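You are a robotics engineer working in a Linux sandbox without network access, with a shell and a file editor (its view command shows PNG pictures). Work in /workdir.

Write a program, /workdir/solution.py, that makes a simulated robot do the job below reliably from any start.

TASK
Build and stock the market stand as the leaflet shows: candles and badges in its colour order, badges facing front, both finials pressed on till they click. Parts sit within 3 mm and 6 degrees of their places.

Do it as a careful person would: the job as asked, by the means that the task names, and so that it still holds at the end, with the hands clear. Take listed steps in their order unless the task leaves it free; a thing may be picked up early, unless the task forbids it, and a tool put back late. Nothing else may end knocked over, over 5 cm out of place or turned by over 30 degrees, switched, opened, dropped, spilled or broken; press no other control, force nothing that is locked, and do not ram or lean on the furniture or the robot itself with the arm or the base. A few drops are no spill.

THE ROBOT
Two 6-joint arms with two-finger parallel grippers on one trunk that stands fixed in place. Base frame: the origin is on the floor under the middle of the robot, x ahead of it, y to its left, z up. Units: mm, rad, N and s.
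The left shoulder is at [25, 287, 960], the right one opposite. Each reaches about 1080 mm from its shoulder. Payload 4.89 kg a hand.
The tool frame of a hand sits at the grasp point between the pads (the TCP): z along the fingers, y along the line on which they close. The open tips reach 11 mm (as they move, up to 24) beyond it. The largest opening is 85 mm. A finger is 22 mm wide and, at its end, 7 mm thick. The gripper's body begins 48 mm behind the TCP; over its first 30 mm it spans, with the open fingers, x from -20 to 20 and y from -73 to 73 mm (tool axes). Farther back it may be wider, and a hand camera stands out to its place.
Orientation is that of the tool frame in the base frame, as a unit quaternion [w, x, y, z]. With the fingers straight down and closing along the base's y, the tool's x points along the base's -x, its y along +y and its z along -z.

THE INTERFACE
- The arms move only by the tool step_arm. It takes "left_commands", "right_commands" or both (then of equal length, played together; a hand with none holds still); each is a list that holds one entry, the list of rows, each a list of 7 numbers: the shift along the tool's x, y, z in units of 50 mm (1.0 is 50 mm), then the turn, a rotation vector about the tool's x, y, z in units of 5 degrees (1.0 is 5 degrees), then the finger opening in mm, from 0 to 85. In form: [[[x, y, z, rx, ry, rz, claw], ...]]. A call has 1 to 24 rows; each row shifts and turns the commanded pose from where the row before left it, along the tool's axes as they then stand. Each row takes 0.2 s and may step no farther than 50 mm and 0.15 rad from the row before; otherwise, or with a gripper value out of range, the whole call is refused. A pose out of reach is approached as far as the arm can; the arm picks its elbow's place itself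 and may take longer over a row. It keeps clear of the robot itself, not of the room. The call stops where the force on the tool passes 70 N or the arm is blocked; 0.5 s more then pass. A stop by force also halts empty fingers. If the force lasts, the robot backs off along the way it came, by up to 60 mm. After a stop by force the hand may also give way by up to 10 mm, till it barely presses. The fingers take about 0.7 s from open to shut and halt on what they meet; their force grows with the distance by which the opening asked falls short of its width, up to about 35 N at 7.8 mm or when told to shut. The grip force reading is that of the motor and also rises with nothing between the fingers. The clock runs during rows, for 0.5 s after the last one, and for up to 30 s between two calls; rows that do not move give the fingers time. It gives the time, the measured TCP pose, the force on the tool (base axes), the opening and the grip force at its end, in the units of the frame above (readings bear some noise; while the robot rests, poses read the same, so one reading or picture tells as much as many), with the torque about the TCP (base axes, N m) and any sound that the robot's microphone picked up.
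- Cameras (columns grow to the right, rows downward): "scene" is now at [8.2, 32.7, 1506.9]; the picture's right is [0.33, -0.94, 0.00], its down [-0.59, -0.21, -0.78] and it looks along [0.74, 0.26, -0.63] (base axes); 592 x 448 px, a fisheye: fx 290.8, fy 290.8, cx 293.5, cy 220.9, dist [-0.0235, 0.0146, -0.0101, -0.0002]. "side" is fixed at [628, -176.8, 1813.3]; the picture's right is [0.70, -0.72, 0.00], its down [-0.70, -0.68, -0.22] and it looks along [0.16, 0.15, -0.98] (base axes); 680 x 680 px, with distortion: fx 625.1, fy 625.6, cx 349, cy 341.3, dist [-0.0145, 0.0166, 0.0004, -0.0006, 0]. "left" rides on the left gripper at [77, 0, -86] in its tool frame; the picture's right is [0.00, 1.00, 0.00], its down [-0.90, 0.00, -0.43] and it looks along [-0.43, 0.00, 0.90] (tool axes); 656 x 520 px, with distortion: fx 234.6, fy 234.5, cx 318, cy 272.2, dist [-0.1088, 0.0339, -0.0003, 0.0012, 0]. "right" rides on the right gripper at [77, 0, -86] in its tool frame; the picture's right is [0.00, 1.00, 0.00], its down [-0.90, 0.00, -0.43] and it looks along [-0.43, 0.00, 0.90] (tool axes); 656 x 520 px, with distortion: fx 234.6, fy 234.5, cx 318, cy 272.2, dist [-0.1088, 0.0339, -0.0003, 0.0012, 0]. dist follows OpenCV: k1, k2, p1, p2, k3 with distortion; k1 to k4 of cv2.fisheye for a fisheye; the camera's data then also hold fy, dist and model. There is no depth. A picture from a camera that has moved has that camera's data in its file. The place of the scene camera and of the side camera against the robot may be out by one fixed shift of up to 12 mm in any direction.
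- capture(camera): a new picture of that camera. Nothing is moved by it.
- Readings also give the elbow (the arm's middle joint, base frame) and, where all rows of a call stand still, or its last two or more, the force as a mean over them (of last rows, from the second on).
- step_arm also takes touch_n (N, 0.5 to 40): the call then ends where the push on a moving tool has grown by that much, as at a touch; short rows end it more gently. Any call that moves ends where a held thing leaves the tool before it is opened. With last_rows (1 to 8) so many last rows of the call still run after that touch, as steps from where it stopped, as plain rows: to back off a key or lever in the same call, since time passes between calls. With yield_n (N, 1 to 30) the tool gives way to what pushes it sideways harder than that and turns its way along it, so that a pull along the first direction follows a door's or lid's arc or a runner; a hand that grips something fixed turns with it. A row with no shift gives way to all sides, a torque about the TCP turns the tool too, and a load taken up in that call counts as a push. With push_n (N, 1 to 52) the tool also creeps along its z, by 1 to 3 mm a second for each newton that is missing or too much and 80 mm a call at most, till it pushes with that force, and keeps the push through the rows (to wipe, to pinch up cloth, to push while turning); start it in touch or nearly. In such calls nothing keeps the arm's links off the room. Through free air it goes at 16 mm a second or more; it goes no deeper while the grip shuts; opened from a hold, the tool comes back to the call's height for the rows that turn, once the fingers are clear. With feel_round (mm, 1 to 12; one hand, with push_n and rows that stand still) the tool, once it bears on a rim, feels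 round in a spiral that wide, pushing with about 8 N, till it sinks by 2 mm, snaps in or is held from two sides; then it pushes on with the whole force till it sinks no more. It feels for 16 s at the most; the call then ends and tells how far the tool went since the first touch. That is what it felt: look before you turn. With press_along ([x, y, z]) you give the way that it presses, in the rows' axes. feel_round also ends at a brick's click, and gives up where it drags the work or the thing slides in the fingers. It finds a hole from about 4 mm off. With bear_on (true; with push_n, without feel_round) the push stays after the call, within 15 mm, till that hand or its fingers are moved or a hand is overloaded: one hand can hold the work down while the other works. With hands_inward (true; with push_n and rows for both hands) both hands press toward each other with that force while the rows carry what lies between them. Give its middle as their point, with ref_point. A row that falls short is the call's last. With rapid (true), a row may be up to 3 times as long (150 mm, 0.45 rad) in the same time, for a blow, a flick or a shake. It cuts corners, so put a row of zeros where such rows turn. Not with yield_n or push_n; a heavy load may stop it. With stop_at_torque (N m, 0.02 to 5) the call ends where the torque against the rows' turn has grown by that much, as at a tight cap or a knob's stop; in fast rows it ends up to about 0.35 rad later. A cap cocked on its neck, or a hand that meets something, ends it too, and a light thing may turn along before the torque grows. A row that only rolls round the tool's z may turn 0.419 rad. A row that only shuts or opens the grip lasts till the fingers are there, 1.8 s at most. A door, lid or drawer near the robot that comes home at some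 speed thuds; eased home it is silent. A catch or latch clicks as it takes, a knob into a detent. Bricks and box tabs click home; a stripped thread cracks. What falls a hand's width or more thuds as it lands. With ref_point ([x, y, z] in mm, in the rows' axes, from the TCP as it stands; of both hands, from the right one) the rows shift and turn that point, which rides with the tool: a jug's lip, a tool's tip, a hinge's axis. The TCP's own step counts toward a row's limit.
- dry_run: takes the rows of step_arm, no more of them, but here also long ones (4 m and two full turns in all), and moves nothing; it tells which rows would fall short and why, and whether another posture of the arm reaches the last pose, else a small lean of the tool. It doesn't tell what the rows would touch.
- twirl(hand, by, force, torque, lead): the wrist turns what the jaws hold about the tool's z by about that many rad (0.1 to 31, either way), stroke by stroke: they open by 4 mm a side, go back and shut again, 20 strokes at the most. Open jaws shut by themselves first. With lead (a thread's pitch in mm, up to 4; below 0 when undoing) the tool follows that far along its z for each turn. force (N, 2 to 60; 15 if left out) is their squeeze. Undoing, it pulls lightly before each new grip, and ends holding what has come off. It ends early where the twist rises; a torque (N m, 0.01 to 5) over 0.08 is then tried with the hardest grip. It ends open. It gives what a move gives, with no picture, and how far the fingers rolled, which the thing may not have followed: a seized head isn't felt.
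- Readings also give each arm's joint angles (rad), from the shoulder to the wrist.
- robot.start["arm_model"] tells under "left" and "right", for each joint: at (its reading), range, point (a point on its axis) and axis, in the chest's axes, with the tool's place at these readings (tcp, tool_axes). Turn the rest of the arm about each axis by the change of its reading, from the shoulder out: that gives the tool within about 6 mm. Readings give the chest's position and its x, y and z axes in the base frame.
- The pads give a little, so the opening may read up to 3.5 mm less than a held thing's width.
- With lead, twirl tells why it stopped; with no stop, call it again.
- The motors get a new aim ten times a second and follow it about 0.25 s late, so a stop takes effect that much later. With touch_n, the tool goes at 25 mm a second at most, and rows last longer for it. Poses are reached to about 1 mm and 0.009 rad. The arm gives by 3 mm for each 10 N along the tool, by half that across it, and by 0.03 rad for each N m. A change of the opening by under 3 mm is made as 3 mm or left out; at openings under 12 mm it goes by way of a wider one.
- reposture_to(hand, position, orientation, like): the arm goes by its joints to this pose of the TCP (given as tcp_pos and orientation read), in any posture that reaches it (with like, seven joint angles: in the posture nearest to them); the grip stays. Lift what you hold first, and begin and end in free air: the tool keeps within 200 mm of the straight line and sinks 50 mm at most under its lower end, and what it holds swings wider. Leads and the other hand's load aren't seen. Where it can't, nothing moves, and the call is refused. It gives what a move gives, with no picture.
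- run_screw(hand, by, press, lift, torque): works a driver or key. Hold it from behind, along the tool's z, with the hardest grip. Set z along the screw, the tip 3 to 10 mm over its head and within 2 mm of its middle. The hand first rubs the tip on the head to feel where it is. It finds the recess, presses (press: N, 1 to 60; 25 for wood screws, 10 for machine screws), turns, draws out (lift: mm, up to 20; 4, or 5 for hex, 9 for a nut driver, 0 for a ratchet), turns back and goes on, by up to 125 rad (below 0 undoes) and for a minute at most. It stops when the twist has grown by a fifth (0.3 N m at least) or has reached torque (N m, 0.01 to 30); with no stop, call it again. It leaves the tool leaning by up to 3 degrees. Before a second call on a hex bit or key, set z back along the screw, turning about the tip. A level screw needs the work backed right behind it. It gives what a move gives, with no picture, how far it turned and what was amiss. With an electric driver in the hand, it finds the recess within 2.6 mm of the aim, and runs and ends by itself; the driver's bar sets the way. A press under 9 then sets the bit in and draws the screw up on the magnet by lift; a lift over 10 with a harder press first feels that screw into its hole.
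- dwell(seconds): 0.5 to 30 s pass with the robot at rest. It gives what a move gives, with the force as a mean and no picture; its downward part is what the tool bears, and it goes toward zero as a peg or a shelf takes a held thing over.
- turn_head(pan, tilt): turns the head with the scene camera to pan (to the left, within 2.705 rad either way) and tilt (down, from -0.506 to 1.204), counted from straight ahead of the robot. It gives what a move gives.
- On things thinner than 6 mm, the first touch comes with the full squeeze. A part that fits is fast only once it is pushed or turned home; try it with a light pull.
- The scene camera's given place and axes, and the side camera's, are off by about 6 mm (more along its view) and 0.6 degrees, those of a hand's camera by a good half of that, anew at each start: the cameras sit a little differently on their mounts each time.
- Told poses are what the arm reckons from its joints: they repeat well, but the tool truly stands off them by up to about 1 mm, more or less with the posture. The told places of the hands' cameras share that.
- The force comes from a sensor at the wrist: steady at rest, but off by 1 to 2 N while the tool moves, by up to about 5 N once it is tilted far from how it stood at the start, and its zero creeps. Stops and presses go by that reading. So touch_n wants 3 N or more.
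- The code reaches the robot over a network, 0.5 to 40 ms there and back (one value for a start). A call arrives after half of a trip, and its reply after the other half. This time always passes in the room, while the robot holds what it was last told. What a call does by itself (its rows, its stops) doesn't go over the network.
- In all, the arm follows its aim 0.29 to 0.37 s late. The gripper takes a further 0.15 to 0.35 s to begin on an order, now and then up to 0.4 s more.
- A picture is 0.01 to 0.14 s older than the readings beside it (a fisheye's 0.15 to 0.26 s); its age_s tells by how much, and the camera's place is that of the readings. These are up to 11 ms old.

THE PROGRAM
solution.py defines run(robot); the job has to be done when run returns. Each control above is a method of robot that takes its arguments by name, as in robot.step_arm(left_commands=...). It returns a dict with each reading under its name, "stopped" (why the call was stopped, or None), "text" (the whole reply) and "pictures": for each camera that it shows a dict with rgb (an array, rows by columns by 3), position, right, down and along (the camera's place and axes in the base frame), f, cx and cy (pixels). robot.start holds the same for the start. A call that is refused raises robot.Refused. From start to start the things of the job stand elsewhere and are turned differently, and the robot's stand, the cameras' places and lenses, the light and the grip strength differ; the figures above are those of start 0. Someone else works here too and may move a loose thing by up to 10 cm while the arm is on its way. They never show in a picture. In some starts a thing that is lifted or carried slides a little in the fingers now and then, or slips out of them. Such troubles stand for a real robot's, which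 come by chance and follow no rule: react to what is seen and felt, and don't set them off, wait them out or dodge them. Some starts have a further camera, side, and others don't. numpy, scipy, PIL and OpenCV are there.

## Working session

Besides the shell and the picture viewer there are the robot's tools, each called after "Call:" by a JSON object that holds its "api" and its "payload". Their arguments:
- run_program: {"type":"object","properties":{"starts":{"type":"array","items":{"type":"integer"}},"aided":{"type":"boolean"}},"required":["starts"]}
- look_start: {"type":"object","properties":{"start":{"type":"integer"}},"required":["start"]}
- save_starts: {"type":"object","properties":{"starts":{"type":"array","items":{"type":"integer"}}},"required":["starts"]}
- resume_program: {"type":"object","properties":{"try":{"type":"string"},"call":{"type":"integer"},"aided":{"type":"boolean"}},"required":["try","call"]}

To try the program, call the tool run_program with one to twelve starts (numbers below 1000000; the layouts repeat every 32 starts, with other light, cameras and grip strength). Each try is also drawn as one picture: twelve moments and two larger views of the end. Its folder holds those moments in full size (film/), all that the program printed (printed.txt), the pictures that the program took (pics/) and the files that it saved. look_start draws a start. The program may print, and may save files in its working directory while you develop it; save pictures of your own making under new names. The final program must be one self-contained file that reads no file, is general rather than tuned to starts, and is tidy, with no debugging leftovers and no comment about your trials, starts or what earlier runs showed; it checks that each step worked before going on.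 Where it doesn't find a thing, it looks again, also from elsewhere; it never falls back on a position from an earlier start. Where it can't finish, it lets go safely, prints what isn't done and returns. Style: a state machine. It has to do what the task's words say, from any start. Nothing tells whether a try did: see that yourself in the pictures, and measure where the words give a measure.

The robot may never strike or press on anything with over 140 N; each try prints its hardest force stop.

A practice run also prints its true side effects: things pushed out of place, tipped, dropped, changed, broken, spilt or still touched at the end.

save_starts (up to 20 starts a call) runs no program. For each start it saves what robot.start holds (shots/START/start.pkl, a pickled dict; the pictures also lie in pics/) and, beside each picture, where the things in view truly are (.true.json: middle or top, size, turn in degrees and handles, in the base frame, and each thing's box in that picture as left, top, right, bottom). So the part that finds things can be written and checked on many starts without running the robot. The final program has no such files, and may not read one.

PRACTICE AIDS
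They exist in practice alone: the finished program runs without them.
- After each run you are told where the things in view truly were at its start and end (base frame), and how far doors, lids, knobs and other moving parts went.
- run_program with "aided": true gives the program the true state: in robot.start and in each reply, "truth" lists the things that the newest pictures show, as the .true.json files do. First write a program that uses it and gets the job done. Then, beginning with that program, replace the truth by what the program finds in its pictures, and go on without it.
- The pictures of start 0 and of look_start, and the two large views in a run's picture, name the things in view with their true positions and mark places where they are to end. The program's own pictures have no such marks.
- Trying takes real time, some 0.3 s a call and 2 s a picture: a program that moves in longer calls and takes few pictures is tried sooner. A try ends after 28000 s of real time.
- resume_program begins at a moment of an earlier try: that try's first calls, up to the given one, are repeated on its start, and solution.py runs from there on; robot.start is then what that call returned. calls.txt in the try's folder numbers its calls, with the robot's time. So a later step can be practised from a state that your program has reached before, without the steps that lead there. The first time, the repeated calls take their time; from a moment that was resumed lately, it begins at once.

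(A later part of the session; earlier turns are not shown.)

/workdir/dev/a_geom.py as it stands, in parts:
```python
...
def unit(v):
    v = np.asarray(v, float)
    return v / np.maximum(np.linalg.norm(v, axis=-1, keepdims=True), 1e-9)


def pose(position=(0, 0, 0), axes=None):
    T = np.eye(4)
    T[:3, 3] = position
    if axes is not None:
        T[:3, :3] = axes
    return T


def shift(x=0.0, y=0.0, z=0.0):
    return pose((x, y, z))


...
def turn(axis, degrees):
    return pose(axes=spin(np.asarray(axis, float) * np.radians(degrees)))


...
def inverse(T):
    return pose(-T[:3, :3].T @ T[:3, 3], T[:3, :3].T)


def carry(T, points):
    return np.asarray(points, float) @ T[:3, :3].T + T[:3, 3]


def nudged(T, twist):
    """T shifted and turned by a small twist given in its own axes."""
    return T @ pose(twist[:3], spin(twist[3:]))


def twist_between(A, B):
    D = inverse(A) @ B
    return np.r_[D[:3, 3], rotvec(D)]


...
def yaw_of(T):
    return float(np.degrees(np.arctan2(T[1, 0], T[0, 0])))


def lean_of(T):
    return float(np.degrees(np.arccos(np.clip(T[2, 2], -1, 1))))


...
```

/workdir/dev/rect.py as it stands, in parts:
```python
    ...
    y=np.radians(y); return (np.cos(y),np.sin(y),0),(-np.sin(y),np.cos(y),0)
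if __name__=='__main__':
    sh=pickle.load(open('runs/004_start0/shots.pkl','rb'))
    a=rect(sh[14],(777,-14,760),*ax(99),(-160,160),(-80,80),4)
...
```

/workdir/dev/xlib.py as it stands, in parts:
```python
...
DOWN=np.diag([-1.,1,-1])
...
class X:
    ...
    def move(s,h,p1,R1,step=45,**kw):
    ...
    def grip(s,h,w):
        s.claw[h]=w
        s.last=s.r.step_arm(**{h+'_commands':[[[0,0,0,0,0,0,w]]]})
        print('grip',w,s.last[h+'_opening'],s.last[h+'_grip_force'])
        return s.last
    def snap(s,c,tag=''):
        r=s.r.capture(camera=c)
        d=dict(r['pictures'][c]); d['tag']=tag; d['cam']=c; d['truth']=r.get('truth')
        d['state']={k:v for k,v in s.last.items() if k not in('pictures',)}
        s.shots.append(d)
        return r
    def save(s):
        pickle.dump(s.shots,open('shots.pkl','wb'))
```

```bash
cd /workdir; rm dev/old_shape.py; cat > dev/b_shapes.py <<'E'
# ---------------------------------------------------------------------------
# Shapes of the kit and of the gripper
# ---------------------------------------------------------------------------

OUTLINE, RIM, PAINT = 0, 1, 2


class Shape:
    """Edges for the camera to match, and boxes that hide or block things."""

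    def __init__(self):
        self.rows = []          # point, tangent, two faces' normals, ways and widths, kind
        self.boxes = []         # middle and half size
        self.rounds = []        # radius, bottom and top of turned sections

    def box(self, low, high):
        low, high = np.array(low, float), np.array(high, float)
        self.boxes.append(np.r_[(low + high) / 2, np.abs(high - low) / 2])
        return self

    def edge(self, a, b, face_a, face_b, kind=OUTLINE, step=4.0):
        """A straight edge; a face is its normal, its way from the edge and its width."""
        a, b = np.array(a, float), np.array(b, float)
        length = np.linalg.norm(b - a)
        margin = min(1.5, length * 0.3) / length
        for s in np.linspace(margin, 1 - margin, max(2, int(length / step))):
            self.sample(a + s * (b - a), unit(b - a), face_a, face_b, kind)

    def sample(self, point, tangent, face_a, face_b, kind):
        self.rows.append(np.r_[point, tangent, face_a[0], face_a[1], face_a[2],
                               face_b[0], face_b[1], face_b[2], kind])

    def prism(self, outline, low, high, axes=np.eye(3), kind=OUTLINE, step=4.0):
        """An anticlockwise outline drawn out along the third of the axes; a hole runs clockwise."""
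        u, v, w = np.asarray(axes, float)
        corners = [x * u + y * v for x, y in outline]
        for before, a, b in zip(np.roll(corners, 1, 0), corners, np.roll(corners, -1, 0)):
            along, earlier = unit(b - a), unit(a - before)
            out, length = np.cross(along, w), np.linalg.norm(b - a)
            for level, up in ((high, w), (low, -w)):
                self.edge(a + level * w, b + level * w, (up, -out, 10), (out, -up, high - low), kind, step)
            if kind == OUTLINE and np.cross(earlier, along) @ w > 0:
                self.edge(a + low * w, a + high * w, (out, along, length),
                          (np.cross(earlier, w), -earlier, np.linalg.norm(a - before)), kind, step)
        return self

    def block(self, low, high, step=4.0):
        (x0, y0, z0), (x1, y1, z1) = low, high
        return self.prism([(x0, y0), (x1, y0), (x1, y1), (x0, y1)], z0, z1, step=step).box(low, high)

    def slot(self, x, y, length, width, low, high):
        a, b = length / 2, width / 2
        return self.prism([(x - a, y - b), (x - a, y + b), (x + a, y + b), (x + a, y - b)],
                          low, high, kind=RIM, step=3.0)

    def bore(self, x, y, radius, low, high):
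        for a in np.linspace(0, 2 * np.pi, int(8 + 1.5 * radius), endpoint=False):
            out = np.array([np.cos(a), np.sin(a), 0])
            for level, up in ((high, EZ), (low, -EZ)):
                self.sample(radius * out + (x, y, level), np.cross(EZ, out),
                            (up, out, 5), (-out, -up, high - low), RIM)
        return self

    def turned(self, radius, low, high, ends=(-1, 1)):
        self.rounds.append((radius, low, high))
        for a in np.linspace(0, 2 * np.pi, int(10 + 2 * radius), endpoint=False):
            out = np.array([np.cos(a), np.sin(a), 0])
            for end in ends:
                self.sample(radius * out + (0, 0, high if end > 0 else low), np.cross(EZ, out),
                            (end * EZ, -out, 2 * radius), (out, -end * EZ, high - low), OUTLINE)
        return self.box((-radius * 0.85, -radius * 0.85, low), (radius * 0.85, radius * 0.85, high))

    def done(self):
        self.rows = np.array(self.rows)
        self.boxes = np.array(self.boxes)
        return self

    def edges_from(self, eye):
        """The edge samples, with the flanks of turned sections as seen from eye."""
        flanks = Shape()
        reach, towards = np.hypot(*eye[:2]), np.arctan2(eye[1], eye[0])
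        for radius, low, high in self.rounds:
            if reach > 1.3 * radius:
                for sign in (-1, 1):
                    a = towards + sign * np.arccos(radius / reach)
                    out = np.array([np.cos(a), np.sin(a), 0])
                    front = np.array([np.cos(towards), np.sin(towards), 0])
                    flanks.edge(radius * out + low * EZ, radius * out + high * EZ,
                                (front, -out, 2 * radius), (-front, -out, 2 * radius), step=2.5)
        return np.vstack([self.rows, *flanks.rows])


def gripper_boxes(opening):
    """Middle and half size, in the tool's axes, of boxes that enclose the gripper."""
    inner, tip = opening / 2, finger_reach(opening)
    shape = Shape()
    for side in (-1, 1):
        shape.box((-11, side * inner, tip - 38), (11, side * (inner + 7.5), tip))
        shape.box((-13.5, side * inner, tip - 42), (13.5, side * (inner + 14), tip - 5))
        shape.box((-20, side * inner * 0.6, -52), (20, side * (inner + 28), tip - 37))
    shape.box((-20, -73, -80), (20, 73, -48))
    return np.array(shape.boxes)


def finger_reach(opening):
    """How far the finger tips stand beyond the TCP."""
    return float(np.sqrt(57.5 ** 2 - (opening / 2 - 5.7) ** 2) - 33.0)


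E
cat > dev/c_fit.py <<'E'
# ---------------------------------------------------------------------------
# Pictures, and fitting shapes to their edges
# ---------------------------------------------------------------------------

class View:
    """A hand camera's picture with the told pose it was taken from."""

    def __init__(self, hand, picture, opening):
        self.hand, self.opening = hand, opening
        self.rgb = np.asarray(picture["rgb"], np.float32)
        axes = np.array([picture["right"], picture["down"], picture["along"]], float).T
        u, _, vt = np.linalg.svd(axes)
        self.told = pose(picture["position"], u @ vt)
        self.focal = np.array([picture["f"], picture.get("fy", picture["f"])], float)
        self.centre = np.array([picture["cx"], picture["cy"]], float)
        self.dist = np.r_[picture.get("dist", []), np.zeros(5)][:5]
        self.wobble = np.zeros(6)

    @property
    def eye(self):
        return nudged(nudged(self.told, self.hand.lens[:6]), self.wobble)

    @property
    def tool(self):
        return self.eye @ self.hand.gripper_in_camera

    def lens(self, local):
        """Pixels of points given in the camera's axes."""
        k1, k2, p1, p2, k3 = self.dist
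        depth = np.maximum(local[..., 2], 1.0)
        x, y = np.clip(local[..., 0] / depth, -3, 3), np.clip(local[..., 1] / depth, -3, 3)
        r2 = x * x + y * y
        radial = 1 + r2 * (k1 + r2 * (k2 + r2 * k3))
        bent = np.stack([x * radial + 2 * p1 * x * y + p2 * (r2 + 2 * x * x),
                         y * radial + p1 * (r2 + 2 * y * y) + 2 * p2 * x * y], -1)
        zoom, du, dv = self.hand.lens[6:]
        return bent * self.focal * (1 + zoom) + self.centre + (du, dv)

    def pixels(self, points):
        return self.lens(carry(inverse(self.eye), points))

    def inside(self, uv, margin=6):
        height, width = self.rgb.shape[:2]
        return ((uv[..., 0] > margin) & (uv[..., 0] < width - 1 - margin)
                & (uv[..., 1] > margin) & (uv[..., 1] < height - 1 - margin))

    def colours(self, uv):
        flat = uv.reshape(-1, 2).astype(np.float32)
        padded = np.zeros((-(-max(len(flat), 1) // 512) * 512, 2), np.float32)
        padded[:len(flat)] = flat
        out = cv2.remap(self.rgb, padded.reshape(-1, 512, 2), None, cv2.INTER_LINEAR,
                        borderMode=cv2.BORDER_REPLICATE)
        return out.reshape(-1, 3)[:len(flat)].reshape(*uv.shape[:-1], 3)


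def hidden(eye, points, solids, grow=0.0, slack=1.2):
    """Which points are hidden from eye by the solids, each a pose with its boxes."""
    blocked = np.zeros(len(points), bool)
    for T, boxes in solids:
        back = inverse(T)
        start = carry(back, eye)
        ray = carry(back, points) - start
        length = np.linalg.norm(ray, axis=1)
        ray = np.where(np.abs(ray) < 1e-6, 1e-6, ray)[:, None]
        half = np.maximum(boxes[:, 3:] + grow, 0.05)
        a, b = (boxes[:, :3] - half - start) / ray, (boxes[:, :3] + half - start) / ray
        enter, leave = np.minimum(a, b).max(2), np.maximum(a, b).min(2)
        blocked |= ((enter < leave) & (leave > 0) & (enter < (1 - slack / length)[:, None])).any(1)
    return blocked


def hue_sat_val(rgb):
    hsv = cv2.cvtColor(np.asarray(rgb, np.float32).reshape(-1, 1, 3), cv2.COLOR_RGB2HSV)
    return [c.reshape(rgb.shape[:-1]) for c in hsv[:, 0].T]


# Colour: hue range in degrees, saturation range, brightness range.
COLOURS = {
    "wood": ((20, 70), (0.08, 0.62), (70, 256)),
    "cream": ((-180, 180), (0.0, 0.45), (110, 256)),
    "brown": ((5, 34), (0.25, 0.9), (18, 190)),
    "amber": ((16, 40), (0.45, 1.0), (70, 256)),
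    "teal": ((162, 198), (0.33, 1.0), (35, 256)),
    "pink": ((-70, -10), (0.06, 0.7), (70, 256)),
    "red": ((-14, 11), (0.45, 1.0), (45, 256)),
    "orange": ((14, 40), (0.55, 1.0), (60, 256)),
    "yellow": ((40, 64), (0.5, 1.0), (70, 256)),
    "green": ((95, 156), (0.3, 1.0), (25, 256)),
    "blue": ((204, 240), (0.4, 1.0), (30, 256)),
    "purple": ((250, 296), (0.3, 1.0), (30, 256)),
}


def is_colour(rgb, name):
    hue, sat, val = hue_sat_val(rgb)
    (h0, h1), (s0, s1), (v0, v1) = COLOURS[name]
    return ((hue - h0) % 360 <= h1 - h0) & (sat >= s0) & (sat <= s1) & (val >= v0) & (val <= v1)


def visible_edges(view, thing, others):
    """A thing's edge samples that the view shows: local points, pixels, outward normals, rows."""
    T, eye = thing.pose_in(view), view.eye[:3, 3]
    local_eye = carry(inverse(T), eye)
    rows = thing.shape.edges_from(local_eye)
    sight = unit(local_eye - rows[:, :3])
    shows_a, shows_b = (sight * rows[:, 6:9]).sum(1) > 0.03, (sight * rows[:, 13:16]).sum(1) > 0.03
    keep = np.where(rows[:, 20] == OUTLINE, shows_a | shows_b, shows_a)
    rows, shows_a, shows_b = rows[keep], shows_a[keep], shows_b[keep]
    world = carry(T, rows[:, :3])
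    uv = view.pixels(world)
    along = view.pixels(carry(T, rows[:, :3] + rows[:, 3:6])) - uv
    normal = unit(along[:, ::-1] * (1, -1))
    width_a, width_b = [((view.pixels(carry(T, rows[:, :3] + rows[:, i:i + 3] * rows[:, i + 3:i + 4])) - uv)
                         * normal).sum(1) for i in (9, 16)]
    normal *= -np.sign(np.where(shows_a, width_a, width_b))[:, None]
    narrow = (shows_a & (np.abs(width_a) < 2.2)) | (shows_b & (np.abs(width_b) < 2.2) & (rows[:, 20] == OUTLINE))
    crease = shows_a & shows_b & (rows[:, 20] == OUTLINE)
    keep = view.inside(uv) & (np.linalg.norm(along, axis=1) > 0.25) & ~(narrow & crease)
    keep &= ~hidden(eye, world, [(T, thing.shape.boxes)], grow=-0.4)
    keep &= ~hidden(eye, world, [(o.pose_in(view), o.shape.boxes) for o in others if o is not thing], 0.3, 3.0)
    keep &= ~hidden(eye, world, [(view.tool, gripper_boxes(view.opening))], 1.0, 2.0)
    trust = np.where(narrow, 0.4, 1.0) * np.where(crease, 0.6, 1.0)
    return rows[keep, :3], uv[keep], normal[keep], rows[keep, 20], crease[keep], trust[keep]


def match_edges(view, thing, others, reach):
    """For each visible edge sample, the picture's edges within reach pixels that could be it."""
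    points, uv, normal, kind, crease, trust = visible_edges(view, thing, others)
    if len(points) == 0:
        return None
    across = np.arange(-reach - 3, reach + 3.1, 0.5)
    tangent = normal[:, ::-1] * (1, -1)
    grid = (uv[:, None, None] + across[None, :, None, None] * normal[:, None, None]
            + np.array([-1.5, -0.5, 0.5, 1.5])[None, None, :, None] * tangent[:, None, None])
    profile = view.colours(grid).mean(2)
    slope = 2 * gaussian_filter1d(profile, 1.3, axis=1, order=1, mode="nearest")
    strength = np.linalg.norm(slope, axis=2)
    own = is_colour(profile, thing.colour)
    if (kind == PAINT).any():
        own = np.where((kind == PAINT)[:, None], is_colour(profile, "red"), own)
    here, before, after = strength[:, 6:-6], strength[:, 5:-7], strength[:, 7:-5]
    good = (here > before) & (here >= after) & (here > 4.0) & (own[:, 3:-9] | own[:, 1:-11])
    good &= (kind != RIM)[:, None] | (slope[:, 6:-6].sum(2) < 0)
    score = np.where(good, here, 0.0)
    score = np.where(score > 0.3 * score.max(1, keepdims=True), score, 0.0)
    offset = across[6:-6] + 0.25 * (before - after) / np.minimum(before + after - 2 * here, -1e-6)
    best = np.argsort(-score, 1)[:, :3]
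    score = np.take_along_axis(score, best, 1)
    offset = np.where(score > 0, np.take_along_axis(offset, best, 1), 1e3)
    return dict(view=view, thing=thing, points=points, normal=normal, crease=crease, kind=kind,
                found=(uv * normal).sum(1)[:, None] + offset,
                trust=trust[:, None] * np.minimum(score / 15.0, 1.0))


def edge_errors(match):
    """Distance in pixels from each sample to its nearest candidate, its weight, and camera-frame points."""
    view = match["view"]
    to_camera = inverse(view.eye) @ match["thing"].pose_in(view)
    local = carry(to_camera, match["points"])
    errors = match["found"] - (view.lens(local) * match["normal"]).sum(1)[:, None]
    nearest = np.abs(errors).argmin(1)[:, None]
    return (np.take_along_axis(errors, nearest, 1)[:, 0], np.take_along_axis(match["trust"], nearest, 1)[:, 0],
            local, to_camera)


def fit(views, free, others, reaches=(6, 3, 2), wobble=(0.15, 0.03), calibrate=False, anchors=()):
    """Move things until their edges lie on those of the pictures.

    free maps each thing to the spread (mm, degrees; its own axes) that its pose may have.
    wobble is the same for each view. With calibrate the cameras' mounts move too.
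    Anchors are matched but stay. Returns each thing's share of edges found.
    """
    def spread(values):
        values = np.repeat(values, 3) if len(values) == 2 else np.array(values)
        return np.r_[values[:3], np.radians(values[3:])]

    hands = list({id(v.hand): v.hand for v in views}.values()) if calibrate else []
    column, spreads = {}, []
    for owner, values in ([(t, spread(s)) for t, s in free.items()] + [(v, spread(wobble)) for v in views]
                          + [(h, LENS_SPREAD) for h in hands]):
        column[id(owner)] = slice(len(spreads), len(spreads) + len(values))
        spreads += list(values)
    stiffness = 1 / np.maximum(spreads, 1e-6) ** 2
    start = {thing: thing.pose.copy() for thing in free}

    for reach in reaches:
        matches = [match_edges(v, t, others, reach) for v in views for t in [*free, *anchors]]
        matches = [m for m in matches if m is not None]
        for cutoff in np.geomspace(reach + 1.0, max(1.2, reach / 3), 5):
            drift = np.concatenate([twist_between(start[t], t.pose) for t in free] + [v.wobble for v in views]
                                   + [h.lens for h in hands])
            H, g = np.diag(stiffness), -stiffness * drift
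            for match in matches:
                view, thing = match["view"], match["thing"]
                error, weight, local, to_camera = edge_errors(match)
                weight = weight * np.maximum(1 - (error / cutoff) ** 2, 0) ** 2 / EDGE_NOISE ** 2
                uv = view.lens(local)
                slope = np.stack([((view.lens(local + 0.05 * e) - uv) * match["normal"]).sum(1) / 0.05
                                  for e in np.eye(3)], 1)
                own = slope @ to_camera[:3, :3]
                by_camera = -np.c_[slope, np.cross(local, slope)]
                J = np.zeros((len(error), len(spreads)))
                if thing in free:
                    J[:, column[id(thing)]] = np.c_[own, np.cross(match["points"], own)]
                if thing.holder is not view.hand:
                    J[:, column[id(view)]] = by_camera
                    if calibrate:
                        J[:, column[id(view.hand)]] = np.c_[
                            by_camera, ((uv - view.centre) * match["normal"]).sum(1), match["normal"]]
                H += J.T @ (J * weight[:, None])
                g += J.T @ (weight * np.clip(error, -50, 50))
            step = np.linalg.solve(H, g)
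            for thing in free:
                thing.pose = nudged(thing.pose, step[column[id(thing)]])
            for view in views:
                view.wobble = view.wobble + step[column[id(view)]]
            for hand in hands:
                hand.lens = hand.lens + step[column[id(hand)]]

    shares = {}
    for thing in [*free, *anchors]:
        errors = [edge_errors(m)[0][~m["crease"]] for m in matches if m["thing"] is thing]
        errors = np.concatenate(errors) if errors else np.zeros(0)
        shares[thing] = float((np.abs(errors) < 1.0).sum() / max(len(errors), 12))
    return shares


EDGE_NOISE = 0.8        # pixels; generous, as neighbouring samples err together
LENS_SPREAD = np.r_[[4.0] * 3, [0.008] * 3, 0.01, 2.0, 2.0]


E
cat > dev/meas.py <<'E'
import pickle,sys
for f in ('a_geom','b_shapes','c_fit'): exec(open(f'/workdir/dev/{f}.py').read())
np.set_printoptions(suppress=True,precision=2,linewidth=200)
th=np.arcsin(0.43)
MOUNT=pose((76.5,0,-86),np.array([[0,1,0],[-np.cos(th),0,-np.sin(th)],[-np.sin(th),0,np.cos(th)]]).T)
class H:
    def __init__(s): s.lens=np.zeros(9); s.gripper_in_camera=inverse(MOUNT)
class Th:
    holder=None
    def __init__(s,name,colour,mk,par,T): s.name=name;s.colour=colour;s.mk=mk;s.par=dict(par);s.pose=T;s.build()
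    def build(s): s.shape=s.mk(**s.par).done()
    def pose_in(s,v): return s.pose
def base(W,sx,sl,sw,rl,r0,r1,H=20):
    s=Shape().block((-150,-W,0),(150,W,H))
    for x in (-sx,sx): s.slot(x,0,sw,sl,5,H)
    s.edge((-rl,-r0,H+.3),(rl,-r0,H+.3),(EZ,-EY,7),(EZ,EY,10),PAINT)
    for x in (-1,1): s.edge((x*rl,-r0,H+.3),(x*rl,-r1,H+.3),(EZ,-x*EX,7),(EZ,x*EX,10),PAINT,2)
    return s
def shelf(mx,ml,mw):
    s=Shape().block((-140,-27,0),(140,27,12))
    for x in (-mx,mx): s.slot(x,0,mw,ml,0,12)
    return s
def teal(mx,ml,mw,px,pr,pitch,bl,bw,by):
    s=shelf(mx,ml,mw)
    for x in (-px,px): s.bore(x,0,pr,0,12)
    for i in (-1.5,-.5,.5,1.5): s.slot(i*pitch,by,bl,bw,0,12)
    return s
def pink(mx,ml,mw,pitch,r):
    s=shelf(mx,ml,mw)
    for i in (-1.5,-.5,.5,1.5): s.bore(i*pitch,0,r,0,12)
    return s
def sign(px,r):
    s=Shape().block((-112,-8,0),(112,8,36))
    for x in (-px,px): s.bore(x,0,r,0,36)
    return s
def side(h1,h2,t1,t2,tw,ty,ys,yw):
    o=[(-yw,15),(yw,15),(yw,h2),(ty+tw,h2),(ty+tw,t2),(ty-tw,t2),(ty-tw,h2),(ys,h2),(ys,h1),(-ty+tw,h1),(-ty+tw,t1),(-ty-tw,t1),(-ty-tw,h1),(-yw,h1)]
    s=Shape().prism(o,-4.5,4.5,(EY,EZ,EX),step=3)
    return s.box((-4.5,-60,15),(4.5,60,h1)).box((-4.5,0,15),(4.5,60,h2)).box((-4.5,ty-tw,15),(4.5,ty+tw,t2)).box((-4.5,-ty-tw,15),(4.5,-ty+tw,t1))
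def badge(t,h,w): return Shape().block((-w,-t,0),(w,t,h),3)
def candle(r,h): return Shape().turned(r,0,h,(-1,))
def post(r,h,r2,h2,r3,h3): return Shape().turned(r,12,h).turned(r2,h,h2,(1,)).turned(r3,h2,h3,(1,))
def finial(r,h): return Shape().turned(r,0,h,(-1,))
def tray(x0,x1,y0,y1,h): return Shape().block((x0,y0,0),(x1,y1,h),6)
def P(x,y,z,yaw): return shift(x,y,z)@turn(EZ,yaw)
def draw(v,things,k=2,allt=None):
    im=cv2.resize(v.rgb[:,:,::-1].astype(np.uint8),None,fx=k,fy=k,interpolation=cv2.INTER_CUBIC)
    for t in things:
        m=match_edges(v,t,allt or things,2)
        if m is None: continue
        e,w,loc,_=edge_errors(m)
        for p,ee in zip(v.lens(loc),e):
            c=(0,255,0) if abs(ee)<.5 else (0,200,255) if abs(ee)<1 else (0,0,255)
            cv2.circle(im,tuple(np.round(((p+.5)*k-.5)*8).astype(int)),7,c,-1,cv2.LINE_AA,3)
    return im
def tune(t,views,things,names=None):
    """one Gauss-Newton step on shape parameters"""
    for nm in names or t.par:
        num=den=0
        for v in views:
            m=match_edges(v,t,things,2)
            if m is None: continue
            e,w,loc,tc=edge_errors(m)
            eye=carry(inverse(t.pose),v.eye[:3,3]); r0=t.shape.edges_from(eye)[:,:3]
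            p=dict(t.par); p[nm]+=0.002; r1=t.mk(**p).done().edges_from(eye)[:,:3]
            if len(r1)!=len(r0):
                p[nm]-=0.004; r1=t.mk(**p).done().edges_from(eye)[:,:3]
                if len(r1)!=len(r0): continue
                r1=2*r0-r1
            idx=np.abs(m['points'][:,None]-r0[None]).sum(2).argmin(1)
            d=((v.lens(carry(tc,r1[idx]))-v.lens(loc))*m['normal']).sum(1)/0.002
            w=w*np.maximum(1-(e/2)**2,0)**2
            num+=(w*d*np.clip(e,-5,5)).sum(); den+=(w*d*d).sum()
        t.par[nm]+=num/(den+1); t.build()
if __name__=='__main__':
    sh=pickle.load(open('runs/004_start0/shots.pkl','rb'))
    hs={'left':H(),'right':H()}
    V=[View(hs[s['cam']],s,s['state'][s['cam']+'_opening']) for s in sh]
    B=Th('base','wood',base,dict(W=70.,sx=125.,sl=101.,sw=10.,rl=110.,r0=63.,r1=70.),P(777-1,-14,740,99))
    Te=Th('teal','teal',teal,dict(mx=125.,ml=27.,mw=10.,px=100.,pr=4.3,pitch=44.,bl=37.,bw=2.6,by=0.),P(847,276,756,-1))
    Pi=Th('pink','pink',pink,dict(mx=125.,ml=27.,mw=10.,pitch=54.,r=11.5),P(848,366,756,-1))
    S=Th('sign','cream',sign,dict(px=100.,r=4.8),P(846,201,756,-1))
    things=[B,Te,Pi,S]
    lock=(3,3,.01,.01,.01,2)
    for LS in (np.r_[[4.]*3,[.008]*3,1e-5,1e-3,1e-3],np.r_[[4.]*3,[.008]*3,.03,4,4]):
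      LENS_SPREAD=LS
      for hn,vs in (('right',[V[i] for i in (0,2,3,12,13,14,15,16,17,18,19)]),('left',V[24:])):
        for it in range(2):
            r=fit(vs,{t:lock for t in things},things,(10,6,3,2),wobble=(.3,.05),calibrate=True)
        print(hn,hs[hn].lens[:3],np.degrees(hs[hn].lens[3:6]),hs[hn].lens[6]*100,hs[hn].lens[7:],[round(x,2) for x in r.values()])
        for t in things: print('  ',t.name,t.pose[:3,3],round(yaw_of(t.pose),2))
        print(np.array([np.r_[v.wobble[:3],np.degrees(v.wobble[3:])] for v in vs]).std(0))
    cv2.imwrite('v/a.png',np.hstack([draw(V[14],things,1.5),draw(V[25],things,1.5)]))
E
time python3 dev/meas.py
```

```text
right [-3.61 -3.54 -8.96] [-0.27  0.44 -0.22] 5.098663213106798e-05 [-0. -0.] [0.79, 0.9, 0.31, 0.94]
   base [775.15 -16.85 740.  ] 98.96
   teal [846.52 273.68 756.  ] -1.0
   pink [848.05 378.24 756.  ] -0.98
   sign [845.3  198.62 756.  ] -0.94
[0.23 0.18 0.32 0.02 0.03 0.02]
left [-0.03  2.38 -5.36] [ 0.32 -0.11  0.12] 1.5394845581856737e-05 [-0. -0.] [0.76, 0.92, 0.88, 0.91]
   base [774.77 -13.77 739.99] 98.82
   teal [846.64 276.55 756.01] -0.98
   pink [848.23 366.9  756.  ] -1.0
   sign [845.51 201.42 756.  ] -1.0
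[0.3  0.18 0.19 0.04 0.04 0.03]
right [ -0.6   -4.17 -10.12] [-0.25  0.43 -0.28] 0.5289664580404526 [-0.54 -0.69] [0.8, 0.9, 0.75, 0.94]
   base [774.99 -13.48 739.98] 99.03
   teal [846.06 276.87 756.02] -1.04
   pink [847.55 366.83 756.  ] -1.08
   sign [844.91 201.93 756.  ] -0.93
[0.16 0.19 0.27 0.03 0.02 0.03]
left [-0.69  2.27 -5.27] [ 0.35 -0.14  0.08] -0.04028756166478264 [-1.03 -0.15] [0.76, 0.92, 0.88, 0.92]
   base [774.9  -13.67 739.97] 98.88
   teal [846.52 276.84 756.02] -0.87
   pink [848.04 367.14 756.01] -0.88
   sign [845.47 201.69 756.  ] -0.86
[0.27 0.13 0.15 0.05 0.02 0.02]
real	0m11.592s
user	0m18.244s
sys	0m0.529s
```

View /workdir/v/a.png

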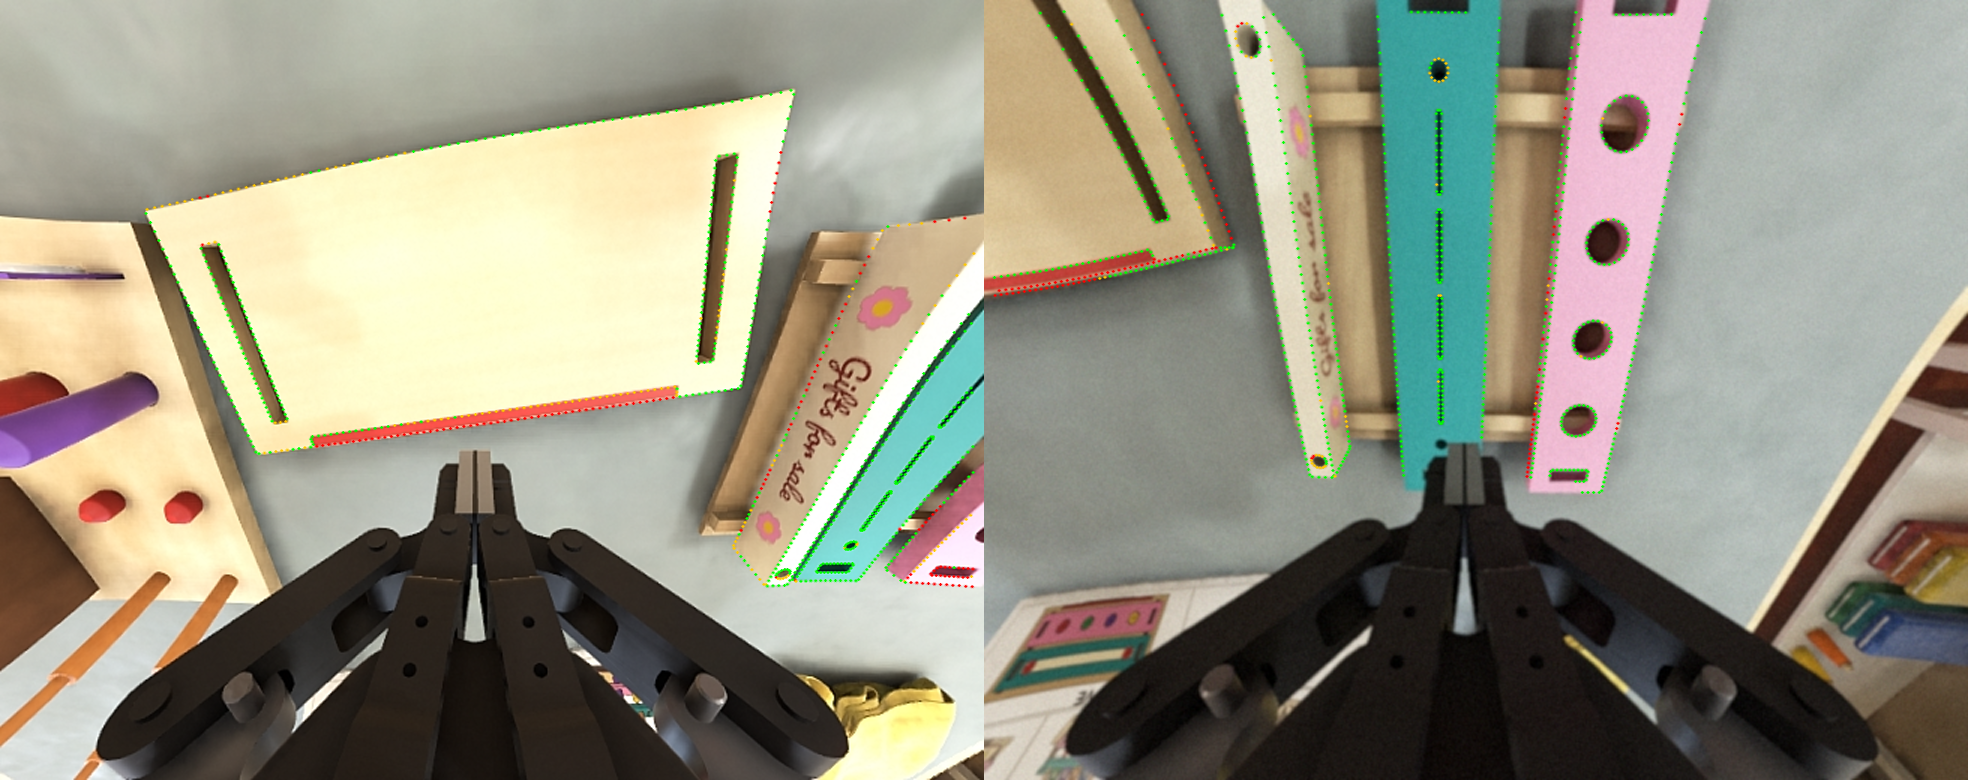

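```bash
cd /workdir; cat > dev/m2.py <<'E'
exec(open('dev/meas.py').read().split("if __name__")[0])
sh=pickle.load(open('runs/004_start0/shots.pkl','rb'))
hs={'left':H(),'right':H()}
hs['right'].lens[:6]=[-1,-4,-9,-.004,.007,-.004]; hs['left'].lens[:6]=[0,2.4,-5.3,.005,-.002,.002]
V=[View(hs[s['cam']],s,s['state'][s['cam']+'_opening']) for s in sh]
B=Th('base','wood',base,dict(W=70.,sx=125.,sl=101.,sw=10.,rl=110.,r0=62.,r1=69.),P(775,-14,740,99))
Te=Th('teal','teal',teal,dict(mx=125.,ml=27.,mw=10.,px=100.,pr=4.3,pitch=44.,bl=37.,bw=2.6,by=0.),P(847,276,756,-1))
Pi=Th('pink','pink',pink,dict(mx=125.,ml=27.,mw=10.,pitch=54.,r=11.5),P(848,366,756,-1))
S=Th('sign','cream',sign,dict(px=100.,r=4.8),P(846,201,756,-1))
Tr=Th('tray','wood',tray,dict(x0=-115.,x1=115.,y0=-140.,y1=140.,h=16.),P(875,-305,740,-90))
sides=[Th('side','brown',side,dict(h1=52.,h2=87.,t1=66.,t2=100.,tw=13.,ty=30.,ys=0.,yw=60.),P(950,y,744,-90)) for y in(-340,-395)]
bad=[Th('badge',c,badge,dict(t=1.,h=56.,w=18.),P(757,y,744,-90)) for c,y in zip(('purple','blue','green','orange'),(-218,-276,-334,-392))]
can=[Th('candle',c,candle,dict(r=11.,h=72.),P(825,y,744,-90)) for c,y in zip(('purple','red','yellow','green'),(-218,-276,-334,-392))]
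pos=[Th('post','amber',post,dict(r=7.,h=82.,r2=4.5,h2=119.,r3=3.,h3=127.),P(995,y,745,-90)) for y in(-215,-275)]
fin=[Th('finial','red',finial,dict(r=9.,h=10.),P(918,y,756,-90)) for y in(-215,-275)]
things=[B,Te,Pi,S,Tr]+sides+bad+can+pos+fin
lock=(3,3,.01,.01,.01,2)
LENS_SPREAD=np.r_[[4.]*3,[.008]*3,1e-5,1e-3,1e-3]
use=[V[i] for i in (0,2,3,4,5,6,7,8,9,10,11,13,14,15,16,17,18,21,24,25,26,27,29,30,32,33)]
def rep():
    for hn in hs: print(hn,hs[hn].lens[:3],np.degrees(hs[hn].lens[3:6]))
    for t in things: print('  ',t.name,t.pose[:3,3],round(yaw_of(t.pose),2),round(lean_of(t.pose),2),round(r.get(t,0),2),{k:round(float(v),2) for k,v in t.par.items()})
for it in range(4):
    fr={t:lock for t in things}
    for t in bad: fr[t]=(3,3,.01,2,.1,2)
    for t in fin: fr[t]=(8,8,2,.01,.01,.01)
    r=fit(use,fr,things,(8,4,2) if it==0 else (3,2),wobble=(.3,.05),calibrate=True)
    for t in things: tune(t,use,things)
rep()
pickle.dump(({k:h.lens for k,h in hs.items()},[v.wobble for v in V]),open('v/cal0.pkl','wb'))
cv2.imwrite('v/a.png',np.hstack([draw(V[4],things,1.5),draw(V[15],things,1.5)]))
E
time python3 dev/m2.py
```

```text
left [-0.41  2.44 -5.01] [ 0.29 -0.02  0.03]
right [-0.66 -2.92 -8.39] [-0.4   0.42 -0.3 ]
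   base [776.25 -14.16 739.99] 99.01 0.06 0.76 {'W': 69.95, 'sx': 125.17, 'sl': 100.86, 'sw': 9.8, 'rl': 110.12, 'r0': 62.11, 'r1': 69.0}
   teal [847.23 276.29 756.02] -0.83 0.02 0.92 {'mx': 125.12, 'ml': 26.52, 'mw': 9.54, 'px': 100.13, 'pr': 3.84, 'pitch': 44.04, 'bl': 37.02, 'bw': 2.75, 'by': 0.07}
   pink [848.6  366.58 755.98] -0.82 0.01 0.82 {'mx': 125.12, 'ml': 26.94, 'mw': 9.82, 'pitch': 54.07, 'r': 11.67}
   sign [846.08 201.29 756.01] -0.84 0.01 0.91 {'px': 99.97, 'r': 4.33}
   tray [ 875.1  -300.67  740.04] -90.02 0.05 0.78 {'x0': -115.05, 'x1': 115.58, 'y0': -139.91, 'y1': 140.19, 'h': 16.84}
   side [ 949.6  -339.85  743.97] -89.97 0.01 0.84 {'h1': 50.66, 'h2': 86.57, 't1': 65.48, 't2': 100.04, 'tw': 12.81, 'ty': 30.07, 'ys': -0.0, 'yw': 59.73}
   side [ 949.66 -394.78  743.97] -90.09 0.01 0.91 {'h1': 50.77, 'h2': 86.6, 't1': 64.57, 't2': 99.74, 'tw': 12.92, 'ty': 30.0, 'ys': 0.04, 'yw': 59.76}
   badge [ 760.25 -218.18  744.  ] -90.07 2.03 0.66 {'t': 1.04, 'h': 56.15, 'w': 17.96}
   badge [ 760.33 -276.41  744.01] -90.02 2.12 0.76 {'t': 1.01, 'h': 55.85, 'w': 18.0}
   badge [ 760.43 -334.51  744.  ] -89.74 2.07 0.79 {'t': 1.0, 'h': 56.0, 'w': 17.98}
   badge [ 760.67 -392.58  744.  ] -89.96 2.37 0.82 {'t': 0.97, 'h': 55.96, 'w': 18.08}
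   candle [ 825.12 -218.02  744.  ] -90.0 0.0 0.38 {'r': 10.86, 'h': 72.01}
   candle [ 825.33 -276.29  744.  ] -90.04 0.0 0.69 {'r': 10.72, 'h': 72.0}
   candle [ 825.35 -334.81  744.  ] -89.99 0.0 0.78 {'r': 10.86, 'h': 71.98}
   candle [ 825.2  -392.75  744.  ] -89.99 0.0 0.55 {'r': 10.79, 'h': 72.0}
   post [ 995.1  -215.41  745.01] -90.94 0.01 0.92 {'r': 6.83, 'h': 82.13, 'r2': 3.92, 'h2': 118.86, 'r3': 2.56, 'h3': 126.31}
   post [ 995.19 -275.51  745.  ] -84.88 0.01 0.96 {'r': 6.63, 'h': 82.34, 'r2': 3.86, 'h2': 118.6, 'r3': 2.61, 'h3': 125.92}
   finial [ 910.68 -215.85  758.43] -90.0 0.0 0.95 {'r': 9.14, 'h': 10.0}
   finial [ 910.14 -275.56  759.92] -90.0 0.0 0.97 {'r': 9.55, 'h': 10.0}
real	1m44.194s
user	1m52.164s
sys	0m0.500s
```

View /workdir/v/a.png

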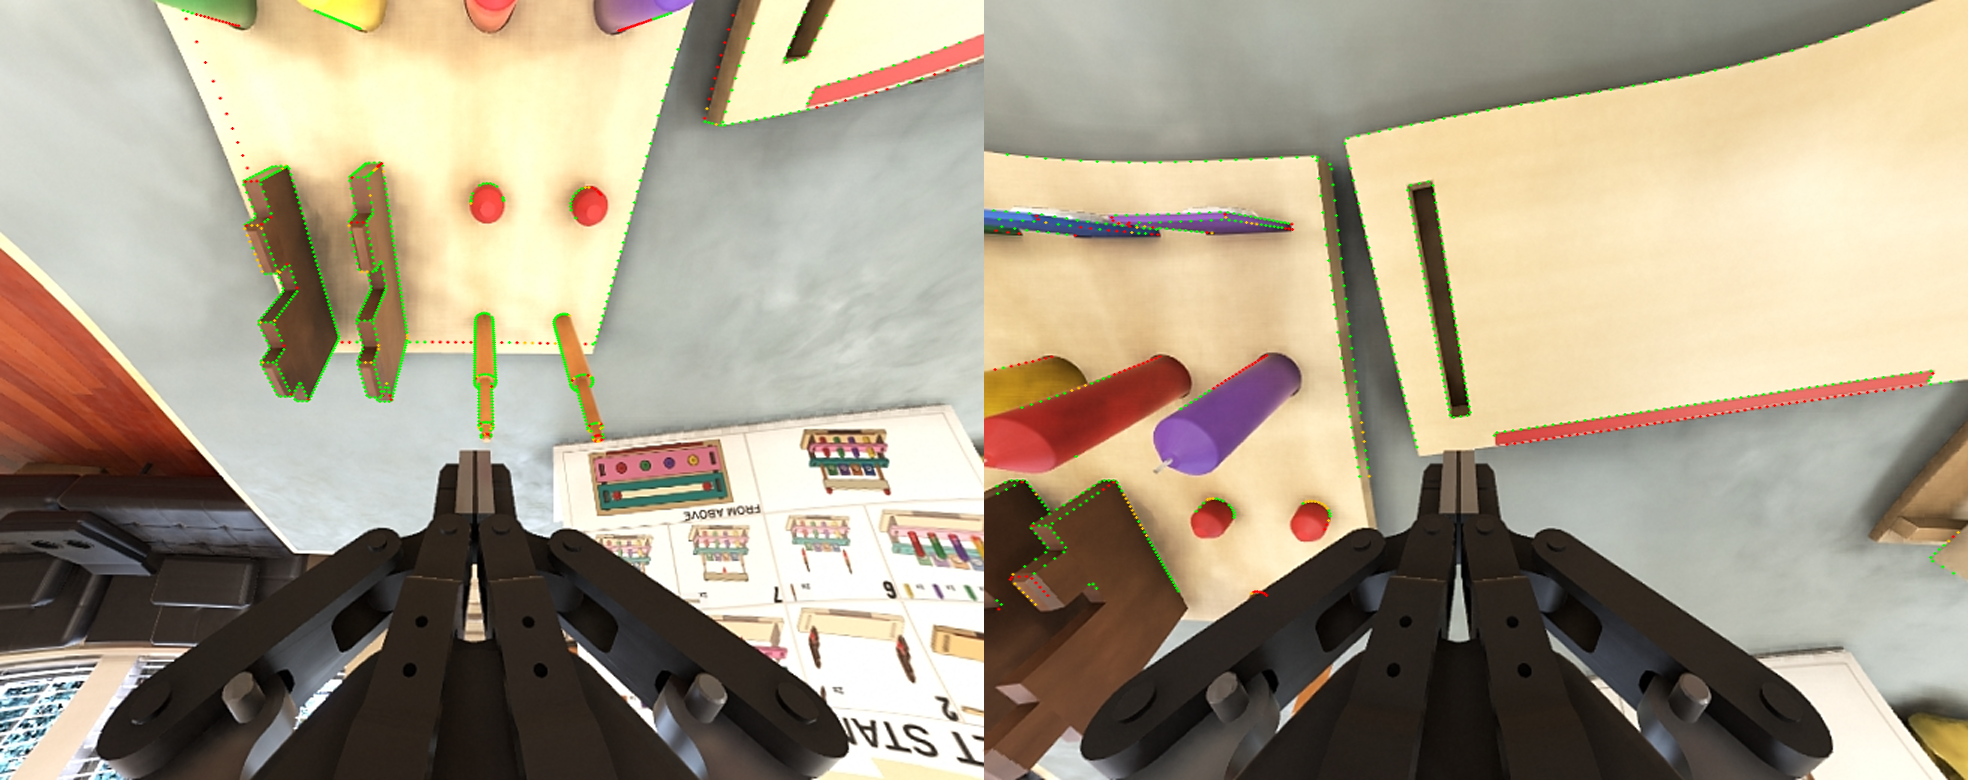

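```bash
cd /workdir; cat > dev/x2.py <<'E'
def run(robot):
    x=X(robot); np.set_printoptions(suppress=True,precision=2)
    def raw(rows,**kw):
        x.last=robot.step_arm(right_commands=[[list(map(float,r))+[x.claw['right']] for r in rows]],**kw)
        p,R=x.pose('right'); print('   raw',np.sum(rows,0)[:3]*50,np.sum(rows,0)[3:]*5,p,np.degrees(Rot.from_matrix(R@DOWN).as_rotvec()),x.last['right_force'],x.last['stopped'],x.last['t'])
    try:
        x.move('left',[780,250,1000],tool(-90,0))
        x.grip('left',0)
        x.move('left',[780,60,960],tool(-90,45))
        x.move('right',[800,-300,950],tool())
        for i in range(3): raw([[0]*6])
        for d in [.3]*4+[-.3]*4+[1,1,-1,-1]: raw([[0,d/50,0,0,0,0]])
        for d in [.3]*3+[-.3]*3: raw([[d/50,0,0,0,0,0]])
        for d in [.2,.2,-.2,-.2]: raw([[0,0,0,d/5,0,d/5]])
        for i in range(2):
            raw([[0,.9,0,0,0,0]]*3); raw([[0]*6]); raw([[0,-.9,0,0,0,0]]*3); raw([[0]*6])
        def show(p,R,w,R2,z):
            p=np.array(p,float); up=p+[0,0,60]
            x.claw['right']=w
            x.move('right',[p[0]-30,p[1],940],R); x.move('right',up,R); x.snap('right','pre'); x.move('right',p,R,15); x.move('right',p,R,15); x.snap('right','at')
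            x.grip('right',0); print(x.last['right_force'],x.last['right_torque']); x.snap('right','held'); x.move('right',up,R,15); x.move('right',[p[0]-30,p[1],1000],R); x.snap('right','held')
            x.move('right',[780,-50,1000],R2); x.move('right',[780,-50,z],R2); x.snap('left','show'); x.move('right',[780,-50,1000],R2)
            x.move('right',[p[0]-30,p[1],1000],R); x.move('right',p+[0,0,25],R); x.move('right',p+[0,0,25],R); x.move('right',p-[0,0,2],R,5,touch_n=6); print(x.last['text'][:300])
            x.grip('right',w); x.move('right',up,R); x.move('right',[p[0]-30,p[1],940],R)
        show([760,-276.4,812],tool(90,0),16,tool(0,0),950)
        show([825,-218,822],tool(),36,tool(),960)
        show([910,-215.5,781],tool(),34,tool(),925)
        show([965,-340,830],tool(0,15),24,tool(0,15),965)
        show([995-3,-215.3,860],tool(0,20),24,tool(0,20),990)
    finally: x.save()
E
cat dev/xlib.py dev/x2.py > solution.py
```

```text
(no output)
```

Call:
{"api": "run_program", "payload": {"starts": [0]}}

```text
start 0: the program ran to its end; ended at 164 s after 147 calls; force stops 0; side effects: none; picture: runs/005_start0/film.png
truly, at the start (base frame, mm): stall stand base middle [777.0, -14.0, 750.0], turned 99.0 degrees; stepped side middle [950.0, -340.0, 794.0], turned -90.0 degrees; stepped side middle [950.0, -395.0, 794.0], turned -90.0 degrees; badge shelf middle [847.0, 276.0, 762.0], turned -1.0 degrees; candle shelf middle [848.0, 366.0, 762.0], turned -1.0 degrees; badge card middle [757.0, -276.0, 772.0], turned -90.0 degrees; badge card middle [757.0, -392.0, 772.0], turned -90.0 degrees; badge card middle [757.0, -218.0, 772.0], turned -90.0 degrees; badge card middle [757.0, -334.0, 772.0], turned -90.0 degrees;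 stall candle middle [825.0, -334.0, 786.0], turned -90.0 degrees; stall candle middle [825.0, -218.0, 786.0], turned -90.0 degrees; stall candle middle [825.0, -392.0, 786.0], turned -90.0 degrees; stall candle middle [825.0, -276.0, 786.0], turned -90.0 degrees; sign post middle [995.0, -215.0, 809.0], turned -90.0 degrees; sign post middle [995.0, -275.0, 809.0], turned -90.0 degrees; stall sign middle [846.0, 201.0, 774.0], turned -1.0 degrees
truly, at the end (base frame, mm): stall stand base middle [777.0, -14.0, 750.0], turned 99.0 degrees; stepped side middle [948.0, -340.0, 801.0], turned -90.0 degrees; stepped side middle [950.0, -395.0, 794.0], turned -90.0 degrees; badge shelf middle [847.0, 276.0, 762.0], turned -1.0 degrees; candle shelf middle [848.0, 366.0, 762.0], turned -1.0 degrees; badge card middle [757.0, -277.0, 772.0], turned -90.0 degrees; badge card middle [757.0, -392.0, 772.0], turned -90.0 degrees; badge card middle [757.0, -218.0, 772.0], turned -90.0 degrees; badge card middle [757.0, -334.0, 772.0], turned -90.0 degrees; stall candle middle [825.0, -334.0, 786.0], turned -90.0 degrees; stall candle middle [825.0, -217.0, 786.0], turned -89.0 degrees; stall candle middle [825.0, -392.0, 786.0], turned -90.0 degrees; stall candle middle [825.0, -276.0, 786.0], turned -90.0 degrees; sign post middle [995.0, -216.0, 809.0], turned -91.0 degrees; sign post middle [995.0, -275.0, 809.0], turned -90.0 degrees; stall sign middle [846.0, 201.0, 774.0], turned -1.0 degrees
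 was asked; the commanded pose now lies on the row's line, as far along as the tool got t 139.3 []
t: 139.3
left_tcp_pos: [780.1, 59.6, 960.2]
left_orientation: [0.273, 0.654, 0.653, -0.269]
left_force: [0.0, -1.3, 0.9]
left_torque: [0.13, 0.02, 0.02]
left_opening: 0.0
left_grip_force: 20.5
left_joint angles: [0.075, 0.702, 0.0, 1.295, 2.08, 0.787, -1.463]
left_elbow: [333.1, 391.9, 1285.1]
right
grip 24 24.0 0.1
right -> [ 965. -340.  890.] got [ 965.  -340.2  889.5] ang 0.17 F [1.5, -0.5, 0.0] None t 141.6 []
right -> [ 935. -340.  940.] got [ 935.  -340.4  939.4] ang 0.35 F [1.8, -0.3, -0.2] None t 142.6 []
right -> [ 962.  -215.3  940. ] got [ 962.2 -214.6  940.8] ang 0.35 F [1.8, -0.9, 0.0] None t 144.0 []
right -> [ 992.  -215.3  920. ] got [ 992.4 -215.9  919.4] ang 0.14 F [1.7, -0.9, 0.8] None t 144.9 []
right -> [ 992.  -215.3  860. ] got [ 992.2 -215.1  861.1] ang 0.12 F [2.0, -0.3, 1.0] None t 146.4 []
right -> [ 992.  -215.3  860. ] got [ 992.1 -215.1  859.6] ang 0.12 F [1.9, -0.2, 0.9] None t 147.2 []
grip 0 8.0 35.1
[1.5, -0.3, 1.0] [0.03, 0.25, 0.02]
right -> [ 992.  -215.3  920. ] got [ 991.2 -215.5  919.9] ang 0.36 F [1.8, -0.5, 0.3] None t 150.1 []
right -> [ 962.  -215.3 1000. ] got [ 961.6 -215.4 1000. ] ang 0.14 F [2.4, -0.3, 0.3] None t 151.1 []
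right -> [ 780  -50 1000] got [780.  -49.5 999.6] ang 0.12 F [2.8, -0.7, 0.9] None t 153.0 []
right -> [780 -50 990] got [780.4 -50.7 990.5] ang 0.12 F [2.1, -0.3, 1.1] None t 153.8 []
right -> [ 780  -50 1000] got [780.  -49.5 999.9] ang 0.23 F [1.7, 0.2, 0.2] None t 154.7 []
right -> [ 962.  -215.3 1000. ] got [ 960.8 -217.6  999.3] ang 0.36 F [1.6, 0.3, 0.4] None t 156.7 []
right -> [ 992.  -215.3  885. ] got [ 991.8 -213.7  885.4] ang 0.19 F [1.7, -0.8, 1.1] None t 157.9 []
right -> [ 992.  -215.3  885. ] got [ 992.5 -215.6  884.3] ang 0.3 F [1.8, -0.3, 0.8] None t 158.7 []
right -> [ 992.  -215.3  858. ] got [ 991.9 -215.4  859.9] ang 0.47 F [1.4, -0.5, 3.6] None t 160.5 []
t: 160.5
left_tcp_pos: [780.1, 59.8, 960.3]
left_orientation: [0.273, 0.654, 0.653, -0.269]
left_force: [0.0, -1.1, 1.1]
left_torque: [0.13, 0.04, 0.03]
left_opening: 0.0
left_grip_force: 20.5
left_joint angles: [0.075, 0.702, 0.0, 1.295, 2.079, 0.787, -1.463]
left_elbow: [333.1, 391.9, 1285.1]
righ
grip 24 24.5 0.0
right -> [ 992.  -215.3  920. ] got [ 992.3 -215.4  919.7] ang 0.14 F [1.9, -0.4, 0.1] None t 162.8 []
right -> [ 962.  -215.3  940. ] got [ 963.3 -214.9  939.2] ang 0.12 F [2.0, -0.4, 1.1] None t 164.5 []
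```

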